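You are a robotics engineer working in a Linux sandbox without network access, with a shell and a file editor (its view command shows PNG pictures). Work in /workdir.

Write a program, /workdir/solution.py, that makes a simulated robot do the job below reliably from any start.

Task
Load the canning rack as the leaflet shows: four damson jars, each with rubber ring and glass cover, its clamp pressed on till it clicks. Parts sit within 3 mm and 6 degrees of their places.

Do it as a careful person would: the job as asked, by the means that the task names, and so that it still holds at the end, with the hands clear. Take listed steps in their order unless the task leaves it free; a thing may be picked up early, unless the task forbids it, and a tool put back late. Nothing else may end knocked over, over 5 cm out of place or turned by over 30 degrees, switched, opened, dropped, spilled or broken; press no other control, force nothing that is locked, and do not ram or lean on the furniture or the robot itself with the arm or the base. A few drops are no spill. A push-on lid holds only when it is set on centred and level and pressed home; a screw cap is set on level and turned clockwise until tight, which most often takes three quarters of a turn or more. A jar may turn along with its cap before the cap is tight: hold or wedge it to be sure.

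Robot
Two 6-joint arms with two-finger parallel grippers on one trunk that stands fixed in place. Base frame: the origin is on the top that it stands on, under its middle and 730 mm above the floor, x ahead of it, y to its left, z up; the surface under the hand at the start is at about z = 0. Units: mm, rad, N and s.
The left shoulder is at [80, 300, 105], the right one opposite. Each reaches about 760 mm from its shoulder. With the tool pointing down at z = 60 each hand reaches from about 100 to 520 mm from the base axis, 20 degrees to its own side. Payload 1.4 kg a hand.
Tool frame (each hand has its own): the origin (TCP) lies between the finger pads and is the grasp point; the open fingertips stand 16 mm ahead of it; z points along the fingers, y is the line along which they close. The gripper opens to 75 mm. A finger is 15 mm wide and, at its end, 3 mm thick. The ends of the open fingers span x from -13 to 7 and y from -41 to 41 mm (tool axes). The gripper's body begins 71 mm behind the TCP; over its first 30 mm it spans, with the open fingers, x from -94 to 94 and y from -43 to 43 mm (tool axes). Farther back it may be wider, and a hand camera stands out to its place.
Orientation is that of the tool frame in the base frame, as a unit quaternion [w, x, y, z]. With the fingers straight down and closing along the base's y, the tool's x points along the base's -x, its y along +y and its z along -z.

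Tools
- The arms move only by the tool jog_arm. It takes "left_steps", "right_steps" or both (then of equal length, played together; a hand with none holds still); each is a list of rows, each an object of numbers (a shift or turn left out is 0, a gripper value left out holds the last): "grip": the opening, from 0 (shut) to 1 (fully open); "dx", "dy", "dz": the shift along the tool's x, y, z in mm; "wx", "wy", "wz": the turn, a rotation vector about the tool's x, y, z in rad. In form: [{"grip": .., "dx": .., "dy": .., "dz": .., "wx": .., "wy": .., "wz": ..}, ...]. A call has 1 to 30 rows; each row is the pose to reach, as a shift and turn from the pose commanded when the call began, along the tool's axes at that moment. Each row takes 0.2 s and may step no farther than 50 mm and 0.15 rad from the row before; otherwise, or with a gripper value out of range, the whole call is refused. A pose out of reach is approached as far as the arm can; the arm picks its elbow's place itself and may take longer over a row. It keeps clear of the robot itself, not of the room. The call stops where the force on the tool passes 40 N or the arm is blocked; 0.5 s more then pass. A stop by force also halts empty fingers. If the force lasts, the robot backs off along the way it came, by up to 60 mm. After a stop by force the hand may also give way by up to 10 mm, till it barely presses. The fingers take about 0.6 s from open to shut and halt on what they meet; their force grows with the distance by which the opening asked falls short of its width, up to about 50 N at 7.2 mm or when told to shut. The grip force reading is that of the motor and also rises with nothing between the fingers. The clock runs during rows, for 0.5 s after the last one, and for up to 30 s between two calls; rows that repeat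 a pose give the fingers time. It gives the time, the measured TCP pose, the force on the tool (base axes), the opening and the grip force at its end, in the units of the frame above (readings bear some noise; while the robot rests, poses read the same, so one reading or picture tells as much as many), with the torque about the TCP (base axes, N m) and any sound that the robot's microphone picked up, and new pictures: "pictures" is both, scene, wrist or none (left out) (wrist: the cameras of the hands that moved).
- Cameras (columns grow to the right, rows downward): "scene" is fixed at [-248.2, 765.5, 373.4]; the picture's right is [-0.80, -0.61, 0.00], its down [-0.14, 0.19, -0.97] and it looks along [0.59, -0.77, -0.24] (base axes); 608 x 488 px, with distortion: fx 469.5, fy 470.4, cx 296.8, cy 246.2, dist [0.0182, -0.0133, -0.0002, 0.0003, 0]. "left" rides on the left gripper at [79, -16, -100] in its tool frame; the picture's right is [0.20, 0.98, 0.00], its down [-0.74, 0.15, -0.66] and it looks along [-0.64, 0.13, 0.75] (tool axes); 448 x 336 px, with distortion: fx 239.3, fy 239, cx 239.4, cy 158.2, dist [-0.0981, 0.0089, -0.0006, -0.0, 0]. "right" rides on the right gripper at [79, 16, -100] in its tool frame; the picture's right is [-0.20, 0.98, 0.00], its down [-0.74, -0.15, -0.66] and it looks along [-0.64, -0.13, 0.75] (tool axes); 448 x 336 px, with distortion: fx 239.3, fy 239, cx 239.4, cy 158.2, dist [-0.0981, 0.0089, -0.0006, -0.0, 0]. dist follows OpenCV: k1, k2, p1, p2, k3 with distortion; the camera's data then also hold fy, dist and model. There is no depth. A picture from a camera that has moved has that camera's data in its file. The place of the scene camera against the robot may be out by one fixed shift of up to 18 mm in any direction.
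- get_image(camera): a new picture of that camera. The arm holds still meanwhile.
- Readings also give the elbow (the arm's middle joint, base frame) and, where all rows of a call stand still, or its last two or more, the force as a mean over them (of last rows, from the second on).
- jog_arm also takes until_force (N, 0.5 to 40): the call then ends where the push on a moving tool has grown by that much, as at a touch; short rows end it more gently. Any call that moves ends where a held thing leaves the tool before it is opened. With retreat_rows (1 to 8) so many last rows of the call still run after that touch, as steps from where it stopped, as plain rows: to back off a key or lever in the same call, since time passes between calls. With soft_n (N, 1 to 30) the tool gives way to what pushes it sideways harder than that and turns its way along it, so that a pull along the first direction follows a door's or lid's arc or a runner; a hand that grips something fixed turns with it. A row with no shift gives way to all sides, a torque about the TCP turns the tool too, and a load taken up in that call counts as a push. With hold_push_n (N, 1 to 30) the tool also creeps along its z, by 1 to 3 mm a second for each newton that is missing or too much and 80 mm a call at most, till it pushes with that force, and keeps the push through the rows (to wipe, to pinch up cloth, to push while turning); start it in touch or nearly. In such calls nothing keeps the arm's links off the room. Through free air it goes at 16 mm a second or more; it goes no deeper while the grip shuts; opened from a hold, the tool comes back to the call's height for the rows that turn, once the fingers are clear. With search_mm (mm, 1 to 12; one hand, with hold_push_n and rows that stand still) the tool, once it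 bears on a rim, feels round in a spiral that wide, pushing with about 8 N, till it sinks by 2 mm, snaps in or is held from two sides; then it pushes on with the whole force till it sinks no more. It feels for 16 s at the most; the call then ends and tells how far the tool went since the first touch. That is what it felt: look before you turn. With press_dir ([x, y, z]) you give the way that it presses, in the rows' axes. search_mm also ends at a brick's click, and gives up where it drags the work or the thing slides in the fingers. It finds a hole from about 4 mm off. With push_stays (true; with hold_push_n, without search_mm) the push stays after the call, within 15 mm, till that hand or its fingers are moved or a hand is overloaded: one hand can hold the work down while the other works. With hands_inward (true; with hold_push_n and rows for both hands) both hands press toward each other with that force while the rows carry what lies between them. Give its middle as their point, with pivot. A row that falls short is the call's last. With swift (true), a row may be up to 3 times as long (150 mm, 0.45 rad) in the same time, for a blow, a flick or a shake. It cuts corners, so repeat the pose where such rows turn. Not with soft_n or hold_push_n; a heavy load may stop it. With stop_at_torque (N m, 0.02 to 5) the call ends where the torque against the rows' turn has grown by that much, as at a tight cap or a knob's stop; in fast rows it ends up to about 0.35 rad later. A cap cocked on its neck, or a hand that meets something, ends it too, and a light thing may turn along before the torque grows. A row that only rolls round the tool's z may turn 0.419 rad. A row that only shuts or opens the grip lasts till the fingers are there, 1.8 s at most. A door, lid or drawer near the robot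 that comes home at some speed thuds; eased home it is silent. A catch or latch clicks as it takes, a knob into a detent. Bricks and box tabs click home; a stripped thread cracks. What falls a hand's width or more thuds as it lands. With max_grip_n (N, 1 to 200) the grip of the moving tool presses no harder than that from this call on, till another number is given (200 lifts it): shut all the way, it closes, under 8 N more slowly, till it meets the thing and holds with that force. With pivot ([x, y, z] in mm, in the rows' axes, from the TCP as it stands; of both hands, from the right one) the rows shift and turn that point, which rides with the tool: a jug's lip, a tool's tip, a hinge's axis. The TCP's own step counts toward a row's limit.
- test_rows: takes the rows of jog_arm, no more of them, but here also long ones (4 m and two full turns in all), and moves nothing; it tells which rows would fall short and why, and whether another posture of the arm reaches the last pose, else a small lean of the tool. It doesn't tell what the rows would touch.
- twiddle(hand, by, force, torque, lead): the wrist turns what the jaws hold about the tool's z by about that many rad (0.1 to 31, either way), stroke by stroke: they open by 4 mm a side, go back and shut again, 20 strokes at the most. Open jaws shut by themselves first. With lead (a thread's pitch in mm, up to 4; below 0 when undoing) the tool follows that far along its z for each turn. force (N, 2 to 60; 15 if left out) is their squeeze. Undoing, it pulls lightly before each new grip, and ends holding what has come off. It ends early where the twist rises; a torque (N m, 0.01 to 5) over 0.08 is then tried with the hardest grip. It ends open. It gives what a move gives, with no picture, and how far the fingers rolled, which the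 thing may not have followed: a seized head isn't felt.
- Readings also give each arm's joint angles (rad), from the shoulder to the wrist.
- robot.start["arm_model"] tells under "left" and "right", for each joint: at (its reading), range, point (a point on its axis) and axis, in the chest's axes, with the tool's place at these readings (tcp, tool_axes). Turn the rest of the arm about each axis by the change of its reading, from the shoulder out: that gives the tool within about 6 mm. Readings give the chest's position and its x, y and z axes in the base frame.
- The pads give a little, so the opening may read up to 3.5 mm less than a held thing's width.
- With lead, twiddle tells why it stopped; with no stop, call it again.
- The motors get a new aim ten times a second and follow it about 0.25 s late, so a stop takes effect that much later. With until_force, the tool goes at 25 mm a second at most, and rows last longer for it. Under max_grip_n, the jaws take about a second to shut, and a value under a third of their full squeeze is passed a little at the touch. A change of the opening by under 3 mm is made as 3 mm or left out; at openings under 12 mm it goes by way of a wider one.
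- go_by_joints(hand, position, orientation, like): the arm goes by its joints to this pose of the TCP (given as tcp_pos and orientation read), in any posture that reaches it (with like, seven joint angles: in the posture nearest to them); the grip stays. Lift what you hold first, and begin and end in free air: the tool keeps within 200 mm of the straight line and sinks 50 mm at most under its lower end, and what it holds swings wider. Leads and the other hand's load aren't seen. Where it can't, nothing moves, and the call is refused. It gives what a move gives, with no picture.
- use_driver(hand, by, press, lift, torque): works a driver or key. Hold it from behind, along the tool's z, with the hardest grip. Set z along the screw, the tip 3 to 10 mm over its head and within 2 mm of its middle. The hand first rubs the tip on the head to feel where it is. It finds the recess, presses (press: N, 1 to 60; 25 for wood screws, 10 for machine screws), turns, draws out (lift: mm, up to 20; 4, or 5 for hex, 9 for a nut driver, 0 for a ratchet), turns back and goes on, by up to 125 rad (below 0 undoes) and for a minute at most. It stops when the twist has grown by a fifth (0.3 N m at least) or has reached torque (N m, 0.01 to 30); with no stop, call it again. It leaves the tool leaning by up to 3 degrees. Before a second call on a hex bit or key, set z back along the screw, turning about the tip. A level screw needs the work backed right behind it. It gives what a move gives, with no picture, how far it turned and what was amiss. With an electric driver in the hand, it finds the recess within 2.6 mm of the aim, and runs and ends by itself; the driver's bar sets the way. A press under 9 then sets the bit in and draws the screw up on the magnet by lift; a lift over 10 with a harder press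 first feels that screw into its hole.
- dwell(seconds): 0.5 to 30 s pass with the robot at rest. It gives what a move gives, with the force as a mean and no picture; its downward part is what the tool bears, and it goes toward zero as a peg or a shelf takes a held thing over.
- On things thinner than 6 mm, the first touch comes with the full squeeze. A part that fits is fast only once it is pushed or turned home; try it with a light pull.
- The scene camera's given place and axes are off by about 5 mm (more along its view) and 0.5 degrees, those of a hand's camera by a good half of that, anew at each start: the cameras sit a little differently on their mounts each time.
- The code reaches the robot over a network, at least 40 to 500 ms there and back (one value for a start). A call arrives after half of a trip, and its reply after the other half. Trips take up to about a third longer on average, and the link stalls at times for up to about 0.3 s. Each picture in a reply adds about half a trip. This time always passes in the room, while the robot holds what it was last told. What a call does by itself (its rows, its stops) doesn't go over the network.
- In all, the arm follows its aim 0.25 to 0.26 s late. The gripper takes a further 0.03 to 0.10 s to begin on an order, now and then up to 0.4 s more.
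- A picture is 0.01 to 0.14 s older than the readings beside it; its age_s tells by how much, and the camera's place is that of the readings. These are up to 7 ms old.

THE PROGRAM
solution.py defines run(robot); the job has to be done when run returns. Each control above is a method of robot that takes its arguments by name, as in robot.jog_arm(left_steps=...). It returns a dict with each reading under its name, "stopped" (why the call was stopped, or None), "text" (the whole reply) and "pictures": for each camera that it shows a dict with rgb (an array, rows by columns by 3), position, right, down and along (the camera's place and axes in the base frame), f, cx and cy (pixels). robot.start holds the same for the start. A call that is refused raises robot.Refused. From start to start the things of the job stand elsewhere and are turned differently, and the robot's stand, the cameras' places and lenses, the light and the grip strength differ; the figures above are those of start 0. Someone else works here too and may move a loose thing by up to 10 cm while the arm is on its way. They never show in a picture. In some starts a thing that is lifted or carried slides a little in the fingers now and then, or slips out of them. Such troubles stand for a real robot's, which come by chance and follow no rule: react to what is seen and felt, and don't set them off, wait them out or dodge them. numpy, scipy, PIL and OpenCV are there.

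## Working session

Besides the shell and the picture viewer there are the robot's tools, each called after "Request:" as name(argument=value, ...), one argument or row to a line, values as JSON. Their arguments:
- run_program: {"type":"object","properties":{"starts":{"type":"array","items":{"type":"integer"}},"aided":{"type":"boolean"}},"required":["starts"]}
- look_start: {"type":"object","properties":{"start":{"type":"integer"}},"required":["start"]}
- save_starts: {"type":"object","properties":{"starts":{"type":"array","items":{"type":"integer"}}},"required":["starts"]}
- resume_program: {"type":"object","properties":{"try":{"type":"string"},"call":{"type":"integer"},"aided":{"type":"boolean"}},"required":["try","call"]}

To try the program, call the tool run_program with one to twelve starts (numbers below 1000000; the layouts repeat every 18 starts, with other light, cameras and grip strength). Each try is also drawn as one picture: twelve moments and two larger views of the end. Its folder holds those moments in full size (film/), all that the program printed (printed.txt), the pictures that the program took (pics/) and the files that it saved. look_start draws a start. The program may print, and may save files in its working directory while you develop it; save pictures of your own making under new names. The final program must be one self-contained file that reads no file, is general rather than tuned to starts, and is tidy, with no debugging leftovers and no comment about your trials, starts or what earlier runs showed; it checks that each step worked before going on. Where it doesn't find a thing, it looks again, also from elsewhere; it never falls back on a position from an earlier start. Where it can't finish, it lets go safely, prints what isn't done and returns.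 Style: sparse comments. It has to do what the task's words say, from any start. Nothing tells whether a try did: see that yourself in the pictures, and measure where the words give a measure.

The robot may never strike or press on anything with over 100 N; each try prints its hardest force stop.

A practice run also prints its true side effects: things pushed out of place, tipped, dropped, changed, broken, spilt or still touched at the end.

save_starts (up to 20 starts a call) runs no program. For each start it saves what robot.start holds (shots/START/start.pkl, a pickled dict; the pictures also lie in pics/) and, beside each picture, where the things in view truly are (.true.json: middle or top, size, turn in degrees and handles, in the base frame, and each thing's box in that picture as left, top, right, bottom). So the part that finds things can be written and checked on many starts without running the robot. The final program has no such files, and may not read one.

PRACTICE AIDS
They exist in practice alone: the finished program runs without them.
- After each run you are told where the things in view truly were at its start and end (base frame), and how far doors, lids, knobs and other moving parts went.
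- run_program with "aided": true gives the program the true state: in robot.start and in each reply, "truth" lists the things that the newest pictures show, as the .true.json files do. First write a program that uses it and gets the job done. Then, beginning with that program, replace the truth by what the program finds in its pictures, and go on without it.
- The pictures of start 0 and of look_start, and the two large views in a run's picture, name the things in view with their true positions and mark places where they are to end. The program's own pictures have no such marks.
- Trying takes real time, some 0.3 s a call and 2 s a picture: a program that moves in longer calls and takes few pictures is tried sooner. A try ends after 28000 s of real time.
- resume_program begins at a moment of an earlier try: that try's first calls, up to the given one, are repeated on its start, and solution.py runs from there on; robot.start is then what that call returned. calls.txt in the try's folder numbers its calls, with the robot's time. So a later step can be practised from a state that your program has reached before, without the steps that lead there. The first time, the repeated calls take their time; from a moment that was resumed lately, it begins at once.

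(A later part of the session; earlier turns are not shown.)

View /workdir/v/a.png

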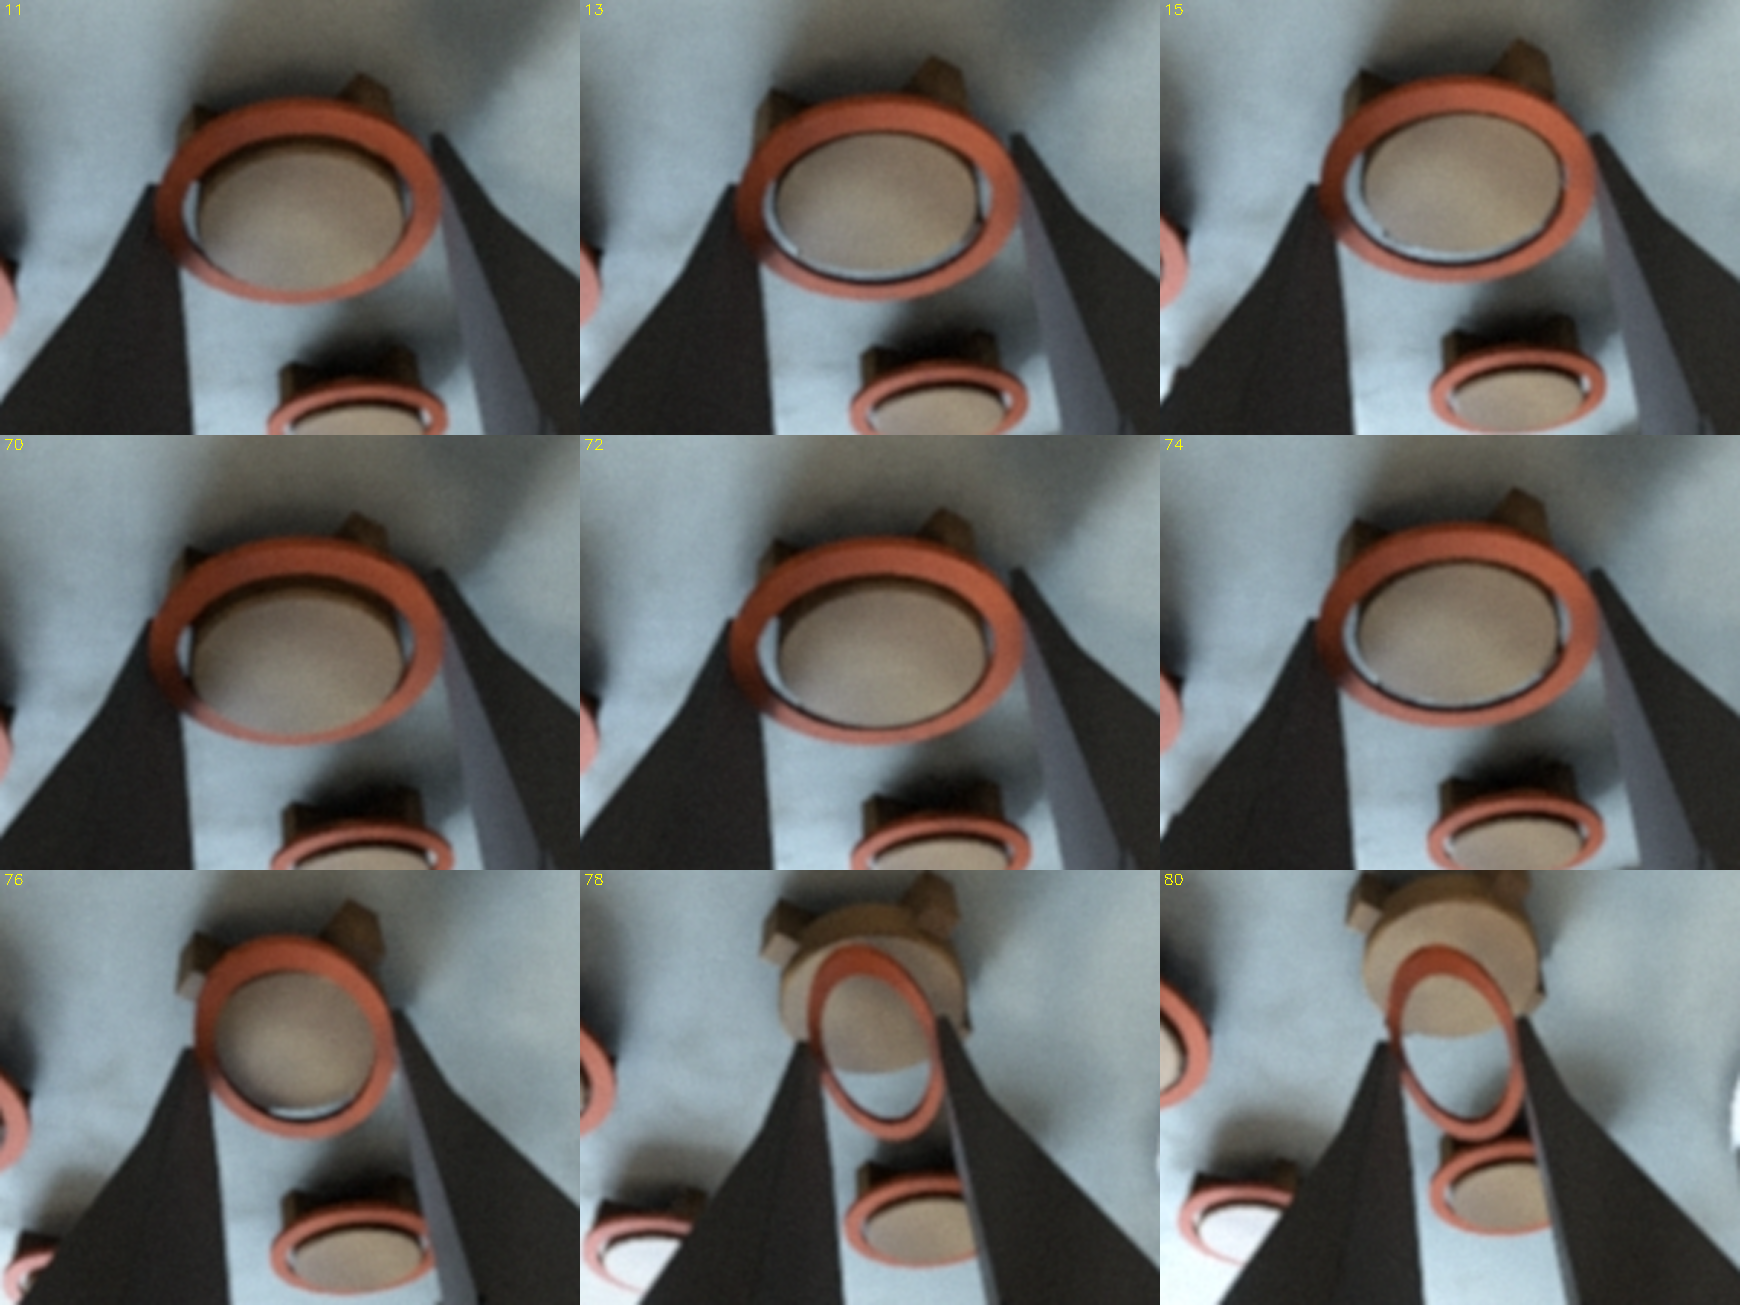

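```bash
cd /workdir && ls . src dev runs && cat src/a_kin.py src/b_arm.py
```

```text
.:
__pycache__
dev
pics
runs
shots
solution.py
src
start0
v

dev:
aid.py
base0.py
build.sh
cal0.py
cal1.py
cal2.py
dv.py
e1.py
e10.py
e2.py
e3.py
e4.py
e5.py
e6.py
e7.py
e8.py
e9.py
fing.py
lib.py
mont.py
plot.py
rack0.py
rec.py
st.py
state.sh
t.py

runs:
002_start1
003_start1
004_start1
004_start19
005_start0
005_start1
005_start19
005_start2
006_start1
007_start1
008_start3
009_start2
010_start2
011_start13
011_start3
011_start4
011_start9
012_start2
013_start2

src:
a_kin.py
b_arm.py
c_view.py
d_rack.py
e_room.py
g_bench.py
"""Loads the canning rack: four jars, then their rings, covers and clamps."""
import re
from copy import copy
from itertools import combinations, product

import cv2
import numpy as np
from scipy import ndimage
from scipy.optimize import least_squares
from scipy.spatial.transform import Rotation

UP = np.array([0., 0., 1.])
DOWN = np.diag([-1., 1., -1.])


class Trouble(Exception):
    """A step did not work out."""


# ---------------------------------------------------------------- geometry

def norm(v):
    return np.linalg.norm(v, axis=-1)


def unit(v):
    v = np.asarray(v, float)
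    return v / np.maximum(norm(v), 1e-9)[..., None]


def turn(vec):
    vec = np.asarray(vec, float)
    return Rotation.from_rotvec(vec.reshape(-1, 3)).as_matrix().reshape(vec.shape + (3,))


def turn_vec(R):
    return Rotation.from_matrix(R.reshape(-1, 3, 3)).as_rotvec().reshape(R.shape[:-1])


def about(axis, angle):
    angle = np.asarray(angle, float)
    i, j = (axis + 1) % 3, (axis + 2) % 3
    R = np.zeros(angle.shape + (3, 3))
    R[..., axis, axis] = 1
    R[..., i, i] = R[..., j, j] = np.cos(angle)
    R[..., j, i] = np.sin(angle)
    R[..., i, j] = -R[..., j, i]
    return R


def frame(p=(0, 0, 0), R=np.eye(3)):
    p, R = np.asarray(p, float), np.asarray(R, float)
    T = np.zeros(np.broadcast_shapes(p.shape[:-1], R.shape[:-2]) + (4, 4))
    T[..., :3, :3], T[..., :3, 3], T[..., 3, 3] = R, p, 1
    return T


def pos(T):
    return T[..., :3, 3]


def rot(T):
    return T[..., :3, :3]


def inv(T):
    R = rot(T).swapaxes(-1, -2)
    return frame(-(R @ pos(T)[..., None])[..., 0], R)


def apply(T, points):
    """Points (n, 3) carried by one frame or a stack of frames."""
    return np.asarray(points, float) @ rot(T).swapaxes(-1, -2) + pos(T)[..., None, :]


def shifted(T, by):
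    return frame(pos(T) + by, rot(T))


def blend(A, B, u):
    u = np.asarray(u, float)[..., None]
    return frame(pos(A) + u * (pos(B) - pos(A)), turn(u * turn_vec(rot(B) @ rot(A).T)) @ rot(A))


def angle_between(a, b):
    return np.degrees(np.arccos(np.clip(np.sum(unit(a) * unit(b), -1), -1, 1)))


def aligning(a, b):
    """The smallest rotation that takes direction a to direction b."""
    return turn(unit(np.cross(a, b)) * np.radians(angle_between(a, b))[..., None])


def wrap(angle, period=2 * np.pi):
    return (angle + period / 2) % period - period / 2


def circle(radius, z=0., n=48):
    t = np.arange(n) * 2 * np.pi / n
    return np.c_[radius * np.cos(t), radius * np.sin(t), np.full(n, float(z))]


def tool_axes(yaw, pitch=0., roll=0.):
    """Fingers leaning by pitch towards the heading yaw, then rolled (degrees)."""
    return about(2, np.radians(yaw)) @ about(1, -np.radians(pitch)) @ DOWN @ about(2, np.radians(roll))


# -------------------------------------------------------------- kinematics
# Six right-handed joint angles, all zero with the upper arm up and the tool down.

UPPER_ARM = np.array([0., 0., 264.])
FOREARM = np.array([245., 0., 60.])
WRIST = np.array([0., 0., -74.])
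HAND = np.array([-44., 0., -166.3])
JOINT_LOW = np.array([-2.45, -1.45, -1.48, -3.0, -1.46, -2.0])
JOINT_HIGH = np.array([2.45, 1.95, 1.42, -.075, 1.46, 2.0])


def links(base, a):
    """Places of shoulder, elbow, wrist pitch joint and wrist centre, and the tool's frame."""
    R = rot(base) @ about(2, a[..., 0])
    shoulder = pos(base) + 20 * R[..., 0]
    elbow = shoulder + R @ about(1, a[..., 1]) @ UPPER_ARM
    pitch = elbow + R @ about(1, a[..., 1] + a[..., 2]) @ FOREARM
    R = R @ about(1, a[..., 1] + a[..., 2] + a[..., 3])
    centre = pitch + R @ WRIST
    ahead = R[..., 0]
    R = R @ about(0, a[..., 4]) @ about(2, a[..., 5])
    return shoulder, elbow, pitch, centre, ahead, frame(centre + R @ HAND, R @ DOWN)


def forward(base, a):
    return links(base, a)[-1]


def inverse(base, T):
    """Joint angles for tool frames; NaN where they are out of reach."""
    T = inv(base) @ T
    M = rot(T) @ DOWN
    w = pos(T) - M @ HAND
    swing = np.arctan2(w[..., 1], w[..., 0])
    N = about(2, -swing) @ M
    pitch = np.arctan2(N[..., 0, 2], N[..., 2, 2])
    x = norm(w[..., :2]) - 20 - WRIST[2] * np.sin(pitch)
    z = w[..., 2] - WRIST[2] * np.cos(pitch)
    upper, fore, d = norm(UPPER_ARM), norm(FOREARM), np.hypot(x, z)
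    with np.errstate(invalid='ignore'):
        lean = np.arctan2(x, z) - np.arccos((upper ** 2 + d ** 2 - fore ** 2) / (2 * upper * d))
    dip = np.arctan2(FOREARM[2], FOREARM[0]) - np.arctan2(z - upper * np.cos(lean), x - upper * np.sin(lean))
    return np.stack([swing, lean, dip - lean, pitch - dip, -np.arcsin(np.clip(N[..., 1, 2], -1, 1)),
                     np.arctan2(N[..., 1, 0], N[..., 1, 1])], -1)


def joint_lines(base, a):
    shoulder, elbow, pitch, centre, ahead, T = links(base, a)
    side = (rot(base) @ about(2, a[..., 0]))[..., 1]
    zero = np.zeros_like(side)
    return (np.stack([zero + pos(base), shoulder, elbow, pitch, centre, centre], -2),
            np.stack([zero + base[:3, 2], side, side, side, ahead, -rot(T)[..., 2]], -2), T)


def jacobian(base, a, point):
    points, axes, _ = joint_lines(base, a)
    return np.cross(axes, point - points).T


def gravity_torque(base, a, load=0.):
    """Rough weight torque on each joint (N m), with a load in kg."""
    points, axes, T = joint_lines(base, a)
    p = [points[..., i, :] for i in range(6)]
    masses = [(1, 1.47, (p[1] + p[2]) / 2), (2, .98, (p[2] + p[3]) / 2), (3, .47, .3 * p[3] + .7 * p[4]),
              (4, .4, p[4] + rot(T) @ [0, 0, 20.]), (5, .7, p[4] + rot(T) @ [-10, 0, 80.]), (5, load, pos(T))]
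    total = 0
    for last, mass, at in masses:
        arm = np.cross(at[..., None, :] - points, [0, 0, -9.81e-3 * mass])
        total = total + np.sum(arm * axes, -1) * (np.arange(6) <= last)
    return total


# ------------------------------------------------------------------- an arm

FRICTION_LAG = np.radians([.3, .95, .85, .9, .7, .75])
GEAR_PLAY = np.radians([.17, 0, 0, .06, .1, .13])
SAG = np.radians([0, .03, .01, .3, .6, 3.])
SERVO_STIFFNESS = np.array([80., 80., 80., 10., 10., 10.])
OPENING = 75.


class Arm:
    """One arm. Poses and angles here are the true ones, as far as the calibration tells."""

    def __init__(self, robot, side):
        self.robot, self.side = robot, side
        self.sign = 1 if side == 'left' else -1
        self.base = self.nominal_base = frame([60., 300. * self.sign, 105.])
        self.offsets = np.zeros(6)
        s = self.sign
        axes = np.array([[.204 * s, .979, 0], [-.739, .154 * s, -.656], [-.643, .133 * s, .754]]).T
        self.nominal_mount = frame([78.8, -16.3 * s, -100.2], Rotation.from_matrix(axes).as_matrix())
        self.mount = self.nominal_mount
        self.load = 0.
        self.play = np.zeros(6)
        self.read = None
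        self.sounds, self.stop = '', None
        self.take(robot.start)
        self.first = self.read.copy()
        self.command = self.read.copy()
        self.doubt = 1.

    def take(self, reply):
        key = self.side + '_'
        q, s = reply[key + 'joint angles'], self.sign
        a = np.array([-s * q[0], q[1], q[3] - np.pi / 2, q[4] - np.pi / 2, s * (q[5] - np.pi / 2), s * q[6]])
        p = pos(forward(self.nominal_base, a))
        J = jacobian(self.nominal_base, a, p)
        a += J.T @ np.linalg.solve(J @ J.T + 300. ** 2 * np.eye(3), reply[key + 'tcp_pos'] - p)
        if self.read is not None:
            self.play = np.clip(self.play - (a - self.read), -GEAR_PLAY, GEAR_PLAY)
        self.read = a
        self.gap = reply[key + 'finger_gap']
        self.force = np.array(reply[key + 'force'], float)
        self.sounds += ' '.join(re.findall(r'.*(?:sound|heard|click|thud).*', reply['text']))

    def bend(self, a):
        return SAG * gravity_torque(self.base, a, self.load)

    @property
    def uncorrected(self):
        return self.read + self.play + self.bend(self.read)

    @property
    def angles(self):
        return self.uncorrected + self.offsets

    @property
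    def pose(self):
        return forward(self.base, self.angles)

    def to_read(self, a):
        return a - self.offsets - self.bend(a - self.offsets)

    def room(self, a):
        """How far (rad) the nearest joint is from its end; negative out of range."""
        r = a - self.offsets
        return np.nan_to_num(np.minimum(r - JOINT_LOW, JOINT_HIGH - r).min(-1), nan=-1.)

    def solve(self, T):
        return inverse(self.base, T)

    def line(self, start, goal):
        n = 2 + int(max(norm(pos(goal) - pos(start)) / 6, norm(turn_vec(rot(goal) @ rot(start).T)) / .04))
        return self.solve(blend(start, goal, np.linspace(0, 1, n)))

    def send(self, commands, grip=None, **options):
        """Play joint commands as rows; tells whether all of them ran."""
        commands = np.clip(np.atleast_2d(commands), JOINT_LOW - .03, JOINT_HIGH + .03)
        chain = [self.command]
        for c in commands:
            step = inv(forward(self.base, chain[-1])) @ forward(self.base, c)
            n = 1 + int(max(norm(pos(step)) / 46, norm(turn_vec(rot(step))) / .14))
            chain += list(np.linspace(chain[-1], c, n + 1)[1:])
        for first in range(1, len(chain), 30):
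            part = np.array(chain[first:first + 30])
            steps = inv(forward(self.base, self.command)) @ forward(self.base, part)
            rows = [dict(zip(('dx', 'dy', 'dz', 'wx', 'wy', 'wz'), row))
                    for row in np.c_[pos(steps), turn_vec(rot(steps))].tolist()]
            if grip is not None:
                rows[0]['grip'] = float(np.clip(grip / OPENING, 0, 1))
            reply = self.robot.jog_arm(**{self.side + '_steps': rows}, **options)
            self.take(reply)
            self.stop = reply['stopped']
            if self.stop or 'out of reach' in reply['text']:
                way = np.linspace(np.r_[[self.command], part[:-1]], part, 12).reshape(-1, 6)
                here = pos(forward(self.base, self.read))
                self.command = way[np.argmin(norm(pos(forward(self.base, way)) - here))]
                if not self.stop or 'the measured one' in self.stop or norm(pos(forward(self.base, self.command)) - here) > 20:
                    self.command = self.read.copy()
                self.doubt = 1.
                return False
            self.command = part[-1]
        return True

    def drive(self, targets, hold=1, touching=False, **options):
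        """Follow joint readings, leading each joint by its friction."""
        at, lead, run = self.read.copy(), np.zeros(6), np.zeros(6)
        start, commands = at.copy(), []
        for target in targets:
            move = target - at
            going = np.abs(move) > 1e-3
            run = np.where(going, np.where(move * run > 0, run, 0) + move, run)
            lead = np.where(going, np.sign(move), lead)
            at = np.where(going, target, at)
            commands.append(at + lead * FRICTION_LAG)
        done = self.send(commands + commands[-1:] * hold, **options)
        if done and not touching:
            miss = self.read - at
            sliding = (np.abs(run) > .015) | ((lead != 0) & (np.abs(self.read - start) > .002) & (miss * lead > 0))
            stuck = (lead != 0) & (miss * lead < 0)
            self.command = self.command + np.where(sliding | stuck, max(self.doubt, .6) * miss, 0)
            self.doubt *= .7
        return done

    def follow(self, path, speed=35., **options):
        """Along true joint angles, easing in and out; speed in mm a row."""
        path = np.r_[[self.angles], path]
        T = forward(self.base, path)
        spin = norm(turn_vec(rot(T[1:]) @ rot(T[:-1]).swapaxes(-1, -2)))
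        swing = np.abs(np.diff(path, axis=0)).max(1)
        along = np.r_[0, np.cumsum(np.maximum(norm(np.diff(pos(T), axis=0)), 280 * np.maximum(spin, swing)) + 1e-6)]
        n = int(along[-1] / speed) + 1
        weights = np.r_[.5, np.ones(n - 1), .5, .2] if n > 1 else np.array([.7, .3])
        marks = np.cumsum(weights) / weights.sum() * along[-1]
        targets = np.stack([np.interp(marks, along, path[:, j]) for j in range(6)], 1)
        targets = self.to_read(targets)
        targets[-1] += GEAR_PLAY * np.sign(targets[-1] - targets[max(len(targets) - 3, 0)])
        return self.drive(targets, **options)

    def straight(self, goal, speed=20., **options):
        path = self.line(self.pose, goal)[1:]
        if np.any(self.room(path) < -.06):
            raise Trouble('out of reach')
        return self.follow(path, speed, **options)

    def settle(self, goal, point=(0, 0, 0), across=.8, height=1.5, tilt=1.2, tries=9):
        """Nudge the joints until a point of the tool is where the goal has it."""
        target = apply(goal, [point])[0]
        whole = self.solve(goal)
        for k in range(tries):
            T = self.pose
            error = target - apply(T, [point])[0]
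            off = np.degrees(norm(turn_vec(rot(goal) @ rot(T).T)))
            if norm(error[:2]) < across and abs(error[2]) < height and off < tilt + .15 * k:
                return True
            if (off > tilt + .15 * k or norm(error) > 6) and not np.isnan(whole).any():
                move = whole - self.angles
                move *= np.abs(move) > np.radians([.12, .15, .2, .3, .3, .4])
            else:
                J = jacobian(self.base, self.angles, target)
                move, best = None, np.inf
                scale = np.array([1, 1, across / height])
                for n in (1, 2, 3):
                    for joints in map(list, combinations(range(5), n)):
                        d = np.linalg.lstsq(J[:, joints] * scale[:, None], error * scale, rcond=None)[0]
                        jitter = .003 * norm(J[:, joints].T * scale)
                        cost = (norm((J[:, joints] @ d - error) * scale) ** 2 + jitter @ jitter
                                + 3000 * np.sum((d - np.nan_to_num(whole - self.angles)[joints]) ** 2)
                                - 3000 * np.sum(np.nan_to_num(whole - self.angles)[joints] ** 2))
                        if cost < best:
                            move, best = np.zeros(6), cost
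                            move[joints] = d
            self.nudge(move)
        return False

    def nudge(self, move, **options):
        slack = np.where(np.abs(move) > 1e-3, self.play + GEAR_PLAY * np.sign(move), 0)
        return self.drive([self.read + move + slack], **options)

    def grip(self, gap, squeeze=200):
        reply = self.robot.jog_arm(**{self.side + '_steps': [{'grip': float(np.clip(gap / OPENING, 0, 1))}] * 3},
                                   max_grip_n=squeeze)
        self.take(reply)
        return self.gap

    def look(self):
        reply = self.robot.get_image(camera=self.side)
        if self.side + '_joint angles' in reply:
            self.take(reply)
        return View(reply['pictures'][self.side], self)
```

```bash
cd /workdir && cat src/c_view.py src/d_rack.py
```

```text
# ----------------------------------------------------------------- pictures

# Finger points: (tool x, distance outwards from the pad, tool z).
FINGER_SECTIONS = np.array([[[6.3, 0, 15.5], [6.3, 2.5, 15.5], [-6.5, 0, 15.5], [-6.5, 2.5, 15.5]],
                            [[6.3, 1, -12], [6.3, 7.3, -12], [-33, 1, -12], [-33, 4, -12]],
                            [[6.3, 3, -62], [6.3, 28.5, -62], [-78, 3, -62], [-60, 24, -62]]])
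FINGER_OUTLINES = {-1: [[-52.3, 2.5, -36], [-7.2, -.15, 14], [5.6, .26, 15.15], [6.2, 2.5, 15.3], [6.3, 7.3, -12],
                        [5.9, 25.1, -53.8], [6.1, 25, -62]],
                   1: [[5.5, 23.6, -68], [6.1, 23, -50.9], [6.6, 21.6, -47], [6.4, 7.1, -12], [6.3, 2.35, 15.2],
                       [5.3, .07, 15.4], [-6.8, .06, 14.55], [-54.9, 4, -34]]}


def finger_points(points, side, gap):
    return (np.asarray(points, float) + [0, gap / 2, 0]) * [1, side, 1]


class View:
    """A hand camera's picture with the camera's frame."""

    def __init__(self, picture, arm):
        self.rgb = np.asarray(picture['rgb'])
        self.K = np.array([[picture['f'], 0, picture['cx']],
                           [0, picture.get('fy', picture['f']), picture['cy']], [0, 0, 1.]])
        self.dist = np.array(picture.get('dist', np.zeros(5)), float)
        self.arm, self.gap, self.uncorrected = arm, arm.gap, arm.uncorrected
        self.update()

    @property
    def log(self):
        return np.log(self.rgb.astype(np.float32) + 16)

    def update(self):
        self.tool = forward(self.arm.base, self.uncorrected + self.arm.offsets)
        self.camera = self.tool @ self.arm.mount
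        self.free = np.zeros(self.rgb.shape[:2], np.uint8)
        self.free[3:246, 3:-3] = 1
        for side, k in product((-1, 1), (0, 1)):
            corners = finger_points(FINGER_SECTIONS[k:k + 2].reshape(-1, 3), side, self.gap)
            fine = np.linspace(corners[:, None], corners[None], 5).reshape(-1, 3)
            hull = cv2.convexHull(np.round(self.project(fine, self.arm.mount)).astype(np.int32))
            cv2.fillConvexPoly(self.free, hull, 0)
        self.free = cv2.erode(self.free, np.ones((3, 3), np.uint8))

    def project(self, points, camera=None):
        camera = self.camera if camera is None else camera
        X = (np.asarray(points, float) - pos(camera)) @ rot(camera)
        z = np.maximum(X[..., 2], 1e-3)
        x, y = X[..., 0] / z, X[..., 1] / z
        r = np.minimum(x * x + y * y, 3)
        k1, k2, p1, p2, k3 = self.dist
        g = 1 + r * (k1 + r * (k2 + r * k3))
        return np.stack([(x * g + 2 * p1 * x * y + p2 * (r + 2 * x * x)) * self.K[0, 0] + self.K[0, 2],
                         (y * g + p1 * (r + 2 * y * y) + 2 * p2 * x * y) * self.K[1, 1] + self.K[1, 2]], -1)

    def rays(self, uv):
        uv = np.asarray(uv, float)
        flat = cv2.undistortPointsIter(uv.reshape(-1, 1, 2), self.K, self.dist, None, None, (3, 20, 1e-9))
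        rays = np.c_[flat.reshape(-1, 2), np.ones(len(flat))] @ rot(self.camera).T
        return rays.reshape(uv.shape[:-1] + (3,))

    def on_level(self, uv, z):
        d = self.rays(uv)
        return pos(self.camera) + d * ((z - self.camera[2, 3]) / np.minimum(d[..., 2], -1e-3))[..., None]

    def open_at(self, uv):
        """Whether pixels show the room rather than the hand."""
        return sample(self.free, uv) > 0


def sample(image, uv):
    flat = np.clip(uv, -9, 9999).reshape(-1, 2).astype(np.float32)
    n = len(flat)
    flat = np.r_[flat, np.zeros((-n % 512 if n else 512, 2), np.float32)].reshape(-1, 512, 2)
    out = cv2.remap(image, flat, None, cv2.INTER_LINEAR, borderMode=cv2.BORDER_REPLICATE)
    return out.reshape((-1,) + image.shape[2:])[:n].reshape(uv.shape[:-1] + image.shape[2:])


# An outline is an array of rows: point, tangent and the colour step expected on crossing it
# from the tangent's right to its left in the picture (zero for a step of any kind).

ANY_STEP = np.zeros(3)
BRIGHTER = np.ones(3) / 3


def along_lines(corners, step=ANY_STEP, spacing=2.5):
    rows = []
    for a, b in zip(np.asarray(corners, float), np.asarray(corners, float)[1:]):
        n = max(int(norm(b - a) / spacing), 2)
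        u = (np.arange(n)[:, None] + .7) / (n + .4)
        rows.append(np.c_[a + u * (b - a), np.tile(np.r_[unit(b - a), step], (n, 1))])
    return np.concatenate(rows)


def along_circle(radius, z, step=ANY_STEP, n=64):
    p = circle(radius, z, n)
    return np.c_[p, unit(np.cross(UP, p)), np.tile(step, (n, 1))]


def place_outline(view, outline, T):
    """Pixels and unit normals of an outline."""
    uv = view.project(apply(T, outline[:, :3]))
    t = unit(view.project(apply(T, outline[:, :3] + .2 * outline[:, 3:6])) - uv)
    return uv, np.stack([t[..., 1], -t[..., 0]], -1)


def step_strength(change, expected):
    grey = change.mean(-1)
    size = np.sqrt(grey ** 2 + 3 * np.sum((change - grey[..., None]) ** 2, -1))
    return np.where(np.any(expected != 0, -1), np.sum(change * expected, -1), size)


def edge_score(view, outline, frames, blur=1., cap=.06):
    """Mean support, 0 to 1, that the picture gives an outline at each of many frames."""
    smooth = cv2.GaussianBlur(view.log, (0, 0), blur)
    gy, gx = np.gradient(smooth, axis=(0, 1))
    scores = []
    for part in np.array_split(frames, 1 + len(frames) * len(outline) // 200000):
        uv, n = place_outline(view, outline, part)
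        x, y = sample(gx, uv), sample(gy, uv)
        across = step_strength(x * n[..., :1] + y * n[..., 1:], outline[:, 6:])
        along = step_strength(x * n[..., 1:] - y * n[..., :1], ANY_STEP)
        seen = view.open_at(uv)
        scores.append((np.tanh((across - .7 * along) * blur / cap) * seen).sum(-1)
                      / np.maximum(seen.sum(-1), .5 * len(outline)))
    return np.concatenate(scores)


def nearest_edges(smooth, uv, normals, expected, reach):
    t = np.arange(-reach - 1, reach + 1.01, .5)
    profile = sample(smooth, uv[:, None] + normals[:, None] * t[:, None])
    g = step_strength(profile[:, 2:] - profile[:, :-2], expected[:, None])
    a, b, c, t = g[:, :-2], g[:, 1:-1], g[:, 2:], t[2:-2]
    merit = np.where((b >= a) & (b >= c) & (b > 0), np.tanh(b / .08) * np.exp(-.6 * (t / reach) ** 2), 0)
    rows, k = np.arange(len(uv)), merit.argmax(1)
    a, b, c = a[rows, k], b[rows, k], c[rows, k]
    offset = t[k] + .5 * np.clip((a - c) / (2 * (a - 2 * b + c) - 1e-9), -1, 1)
    return offset, np.where(merit[rows, k] > 0, np.tanh((b / .025) ** 2), 0)


def moved(T, x, pivot):
    """T shifted by x[:3] and turned by x[3:] (degrees) about the pivot."""
    R = turn(np.radians(x[..., 3:]))
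    return frame(pivot + x[..., :3] + R @ (pos(T) - pivot), R @ rot(T))


def fit_outline(views, outline_of, start, spread, reaches=(5, 3, 2, 1.5), pivot=None, guess=None):
    """Move a frame until its outline lies on the edges in the views.

    spread is a 6 x k matrix whose columns are the expected ways (mm, degrees) off from start.
    Returns the frame and the share of the outline that found an edge."""
    pivot = pos(start) if pivot is None else pivot
    spread = np.diag(spread) if np.ndim(spread) == 1 else spread
    smooth = [cv2.GaussianBlur(view.log, (0, 0), .7) for view in views]
    k = spread.shape[1]
    x = np.zeros(k) if guess is None else np.linalg.lstsq(spread, guess, rcond=None)[0]
    share = 0.
    for reach in reaches:
        frames = moved(start, np.r_[[x], x + .01 * np.eye(k)] @ spread.T, pivot)
        slopes, offsets, weights, total = [], [], [], 0
        for view, image in zip(views, smooth):
            outline = outline_of(view, frames[0])
            total += len(outline)
            uv, n = place_outline(view, outline, frames)
            seen = view.open_at(uv[0])
            offset, weight = nearest_edges(image, uv[0, seen], n[0, seen], outline[seen, 6:], reach)
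            slopes.append(np.sum((uv[1:] - uv[0]) * n[0], -1).T[seen] / .01)
            offsets.append(offset)
            weights.append(weight)
        J, offset, weight = map(np.concatenate, (slopes, offsets, weights))
        d = np.zeros(k)
        for scale in np.array([1, .6, .4, .3, .3]) * reach:
            w = weight / (1 + ((J @ d - offset) / scale) ** 2) ** 2
            d = np.linalg.solve(J.T @ (J * w[:, None]) + np.eye(k), J.T @ (w * offset) - x)
        x = x + d
        share = np.sum(weight / (1 + ((J @ d - offset) / .8) ** 4)) / max(len(offset), .4 * total, 1)
    return moved(start, spread @ x, pivot), share


def find_mount(views):
    """The camera's place on the hand, from the open fingers in several pictures."""
    view = copy(views[0])
    arm = view.arm
    view.rgb = np.mean([v.rgb for v in views], 0)
    view.camera, view.free = arm.nominal_mount, np.ones_like(view.free)
    outline = np.concatenate([along_lines(finger_points(corners, side * arm.sign, view.gap), -arm.sign * BRIGHTER)
                              for side, corners in FINGER_OUTLINES.items()])
    steps = np.arange(-8, 8.1)
    shifts = np.array(list(product(steps, steps, steps[::2]))) @ rot(view.camera).T
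    best = shifts[edge_score(view, outline, frame(shifts), 1.5, .15).argmax()]
    T, share = fit_outline([view], lambda *_: outline, frame(), [3, 3, 3, .25, .25, .25], (4, 3, 2, 2),
                           pos(view.camera), np.r_[best, 0, 0, 0])
    return inv(T) @ arm.nominal_mount, share


# ----------------------------------------------------------------- the rack
# Its frame lies on the plate's middle with the handles along y.

BOARD_Z = 12.
PLATE_Z = 18.
PLATE_RADIUS = 112.
HOLE_PITCH = 16.58
CUP_RADIUS, CUP_HEIGHT = 30.3, 17.
CUPS = np.array([[x, y, 0] for x in (52.6, -52.6) for y in (52.6, -52.6)])
RACK_OUTLINE = np.concatenate([along_circle(PLATE_RADIUS, 0, n=200)]
                              + [along_circle(CUP_RADIUS + 1.5, CUP_HEIGHT, n=60) + np.r_[c, np.zeros(6)] for c in CUPS])


def plate_holes(view, middle, half):
    """Dark dots on the plate's level around a place."""
    g = np.arange(-half, half, .75)
    X, Y = np.meshgrid(g + middle[0], g + middle[1], indexing='ij')
    uv = view.project(np.stack([X, Y, np.full_like(X, PLATE_Z)], -1))
    s = 2 / .75
    gx, gy = np.gradient(cv2.GaussianBlur(sample(view.log.mean(2), uv), (0, 0), s))
    (xx, xy), yy = np.gradient(gx), np.gradient(gy, axis=1)
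    both = (xx + yy) * s * s
    low = both / 2 - np.sqrt(((xx - yy) / 2) ** 2 + xy ** 2) * s * s
    peak = (low == ndimage.maximum_filter(low, 11)) & (low > .008) & (low > .31 * both) & view.open_at(uv)
    i, j = np.array(np.nonzero(peak[1:-1, 1:-1])) + 1

    def finer(a, b, c):
        return .75 * np.clip((a - c) / (2 * (a - 2 * b + c) - 1e-12), -1, 1)

    return np.c_[X[i, j] + finer(both[i - 1, j], both[i, j], both[i + 1, j]),
                 Y[i, j] + finer(both[i, j - 1], both[i, j], both[i, j + 1])]


def square_lattice(dots):
    """The most dots that lie on a square lattice, and their places in it."""
    best = (np.zeros((0, 2)), np.zeros((0, 2)))
    whole = np.c_[dots, np.ones(len(dots))]
    done = np.zeros(len(dots), bool)
    for seed, dot in enumerate(dots):
        near = (dots - dot)[np.abs(norm(dots - dot) - HOLE_PITCH) < 3.5]
        if done[seed] or len(near) < 3:
            continue
        R = about(2, np.angle(np.sum(np.exp(4j * np.arctan2(near[:, 1], near[:, 0])))) / 4)[:2, :2]
        ij = np.round(near @ R / HOLE_PITCH)
        good = (np.abs(ij).sum(1) == 1) & (norm(near @ R - ij * HOLE_PITCH) < 4)
        if good.sum() < 3 or np.linalg.matrix_rank(ij[good]) < 2:
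            continue
        H = np.linalg.inv(np.r_[np.c_[np.linalg.lstsq(ij[good], near[good], rcond=None)[0].T, dot], [[0, 0, 1]]])
        for radius in (2.5, 4, 6, 9, 13):
            u = whole @ H.T
            u = u[:, :2] / u[:, 2:]
            ij = np.round(u)
            good = (norm(u - ij) < (.14 if radius < 9 else .08)) & (norm(ij) < radius)
            if good.sum() < 6:
                break
            if radius < 4 or good.sum() < 14:
                H = np.r_[np.linalg.lstsq(whole[good], ij[good], rcond=None)[0].T, [[0, 0, 1]]]
            else:
                H = cv2.findHomography(dots[good], ij[good], 0)[0]
            if H is None:
                break
        else:
            done |= good & (good.sum() > 40)
            if good.sum() > len(best[0]):
                best = (dots[good], ij[good])
    return best


def plate_pose(view, points, uv, start):
    fit = least_squares(lambda x: (view.project(apply(moved(start, x, pos(start)), points)) - uv).ravel(),
                        np.zeros(6), loss='soft_l1', f_scale=.3)
    return moved(start, fit.x, pos(start)), np.sqrt(np.mean(fit.fun ** 2))


def sight_rack(view, expected=None):
    """The rack's frame as this view has it (turned by some quarter turns, if not expected), or None."""
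    if expected is None:
        dots = plate_holes(view, view.on_level(np.array([224., 90.]), PLATE_Z), 260)
    else:
        dots = plate_holes(view, pos(expected), 160)
    dots, ij = square_lattice(dots)
    if len(dots) < 25 or np.ptp(ij, axis=0).min() < 5:
        return None
    ij = ij - np.round(ij.mean(0))
    points = np.c_[ij * HOLE_PITCH, np.zeros(len(ij))]
    A = np.linalg.lstsq(np.c_[points[:, :2], np.ones(len(ij))], dots, rcond=None)[0]
    start = frame(np.r_[A[2], PLATE_Z], about(2, np.arctan2(A[0, 1] - A[1, 0], A[0, 0] + A[1, 1])))
    T, error = plate_pose(view, points, view.project(np.c_[dots, np.full(len(dots), PLATE_Z)]), start)
    shifts = np.array(list(product(range(-5, 6), range(-5, 6), [0])))
    outside = np.sum(norm(ij - shifts[:, None, :2]) > 6.3, 1)
    frames = T @ frame(shifts * HOLE_PITCH)
    scores = edge_score(view, RACK_OUTLINE, frames) - .03 * outside
    first, second = np.argsort(-scores)[:2]
    if error > .6 or scores[first] < scores[second] + .08:
        return None
    T = frames[first]
    if expected is not None:
        T = max((T @ frame(R=about(2, k * np.pi / 2)) for k in range(4)), key=lambda F: F[:3, 0] @ expected[:3, 0])
    return T


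ARM_ERRORS = np.array([.6, .4, .4, 2.5, 2.5, 2.5, 30, 30, 30, .6, .6])


def calibrate(arms, sightings, rack):
    """Fit each arm's joint zeros and footing, and the rack's frame, to (view, rack in camera) pairs."""
    groups = [(arm, [(view.uncorrected, seen) for view, seen in sightings if view.arm is arm]) for arm in arms]
    groups = [(arm, np.array([p[0] for p in pairs]), np.array([p[1] for p in pairs])) for arm, pairs in groups if pairs]
    heading = np.arctan2(rack[1, 0], rack[0, 0])

    def rack_at(x):
        return frame([rack[0, 3] + x[0], rack[1, 3] + x[1], PLATE_Z], about(2, heading + np.radians(x[2])))

    def errors(arm, x):
        x = x * ARM_ERRORS
        return np.radians(x[:6]), moved(arm.nominal_base, np.r_[x[6:], 0], pos(arm.nominal_base))

    def misses(x):
        rows = [x[:3] / 50, x[3:]]
        for (arm, angles, seen), own in zip(groups, x[3:].reshape(len(groups), -1)):
            offsets, base = errors(arm, own)
            off = inv(rack_at(x)) @ forward(base, angles + offsets) @ arm.mount @ seen
            rows.append(np.c_[pos(off) / .7, np.degrees(turn_vec(rot(off))) / .17].ravel())
            rows.append(pos(forward(base, arm.first + offsets) - forward(arm.nominal_base, arm.first)) / 3)
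        return np.concatenate(rows)

    fit = least_squares(misses, np.zeros(3 + len(ARM_ERRORS) * len(groups)), loss='soft_l1', f_scale=2.)
    for (arm, _, _), own in zip(groups, fit.x[3:].reshape(len(groups), -1)):
        arm.offsets, arm.base = errors(arm, own)
    return rack_at(fit.x), np.sqrt(np.mean(fit.fun ** 2))
```

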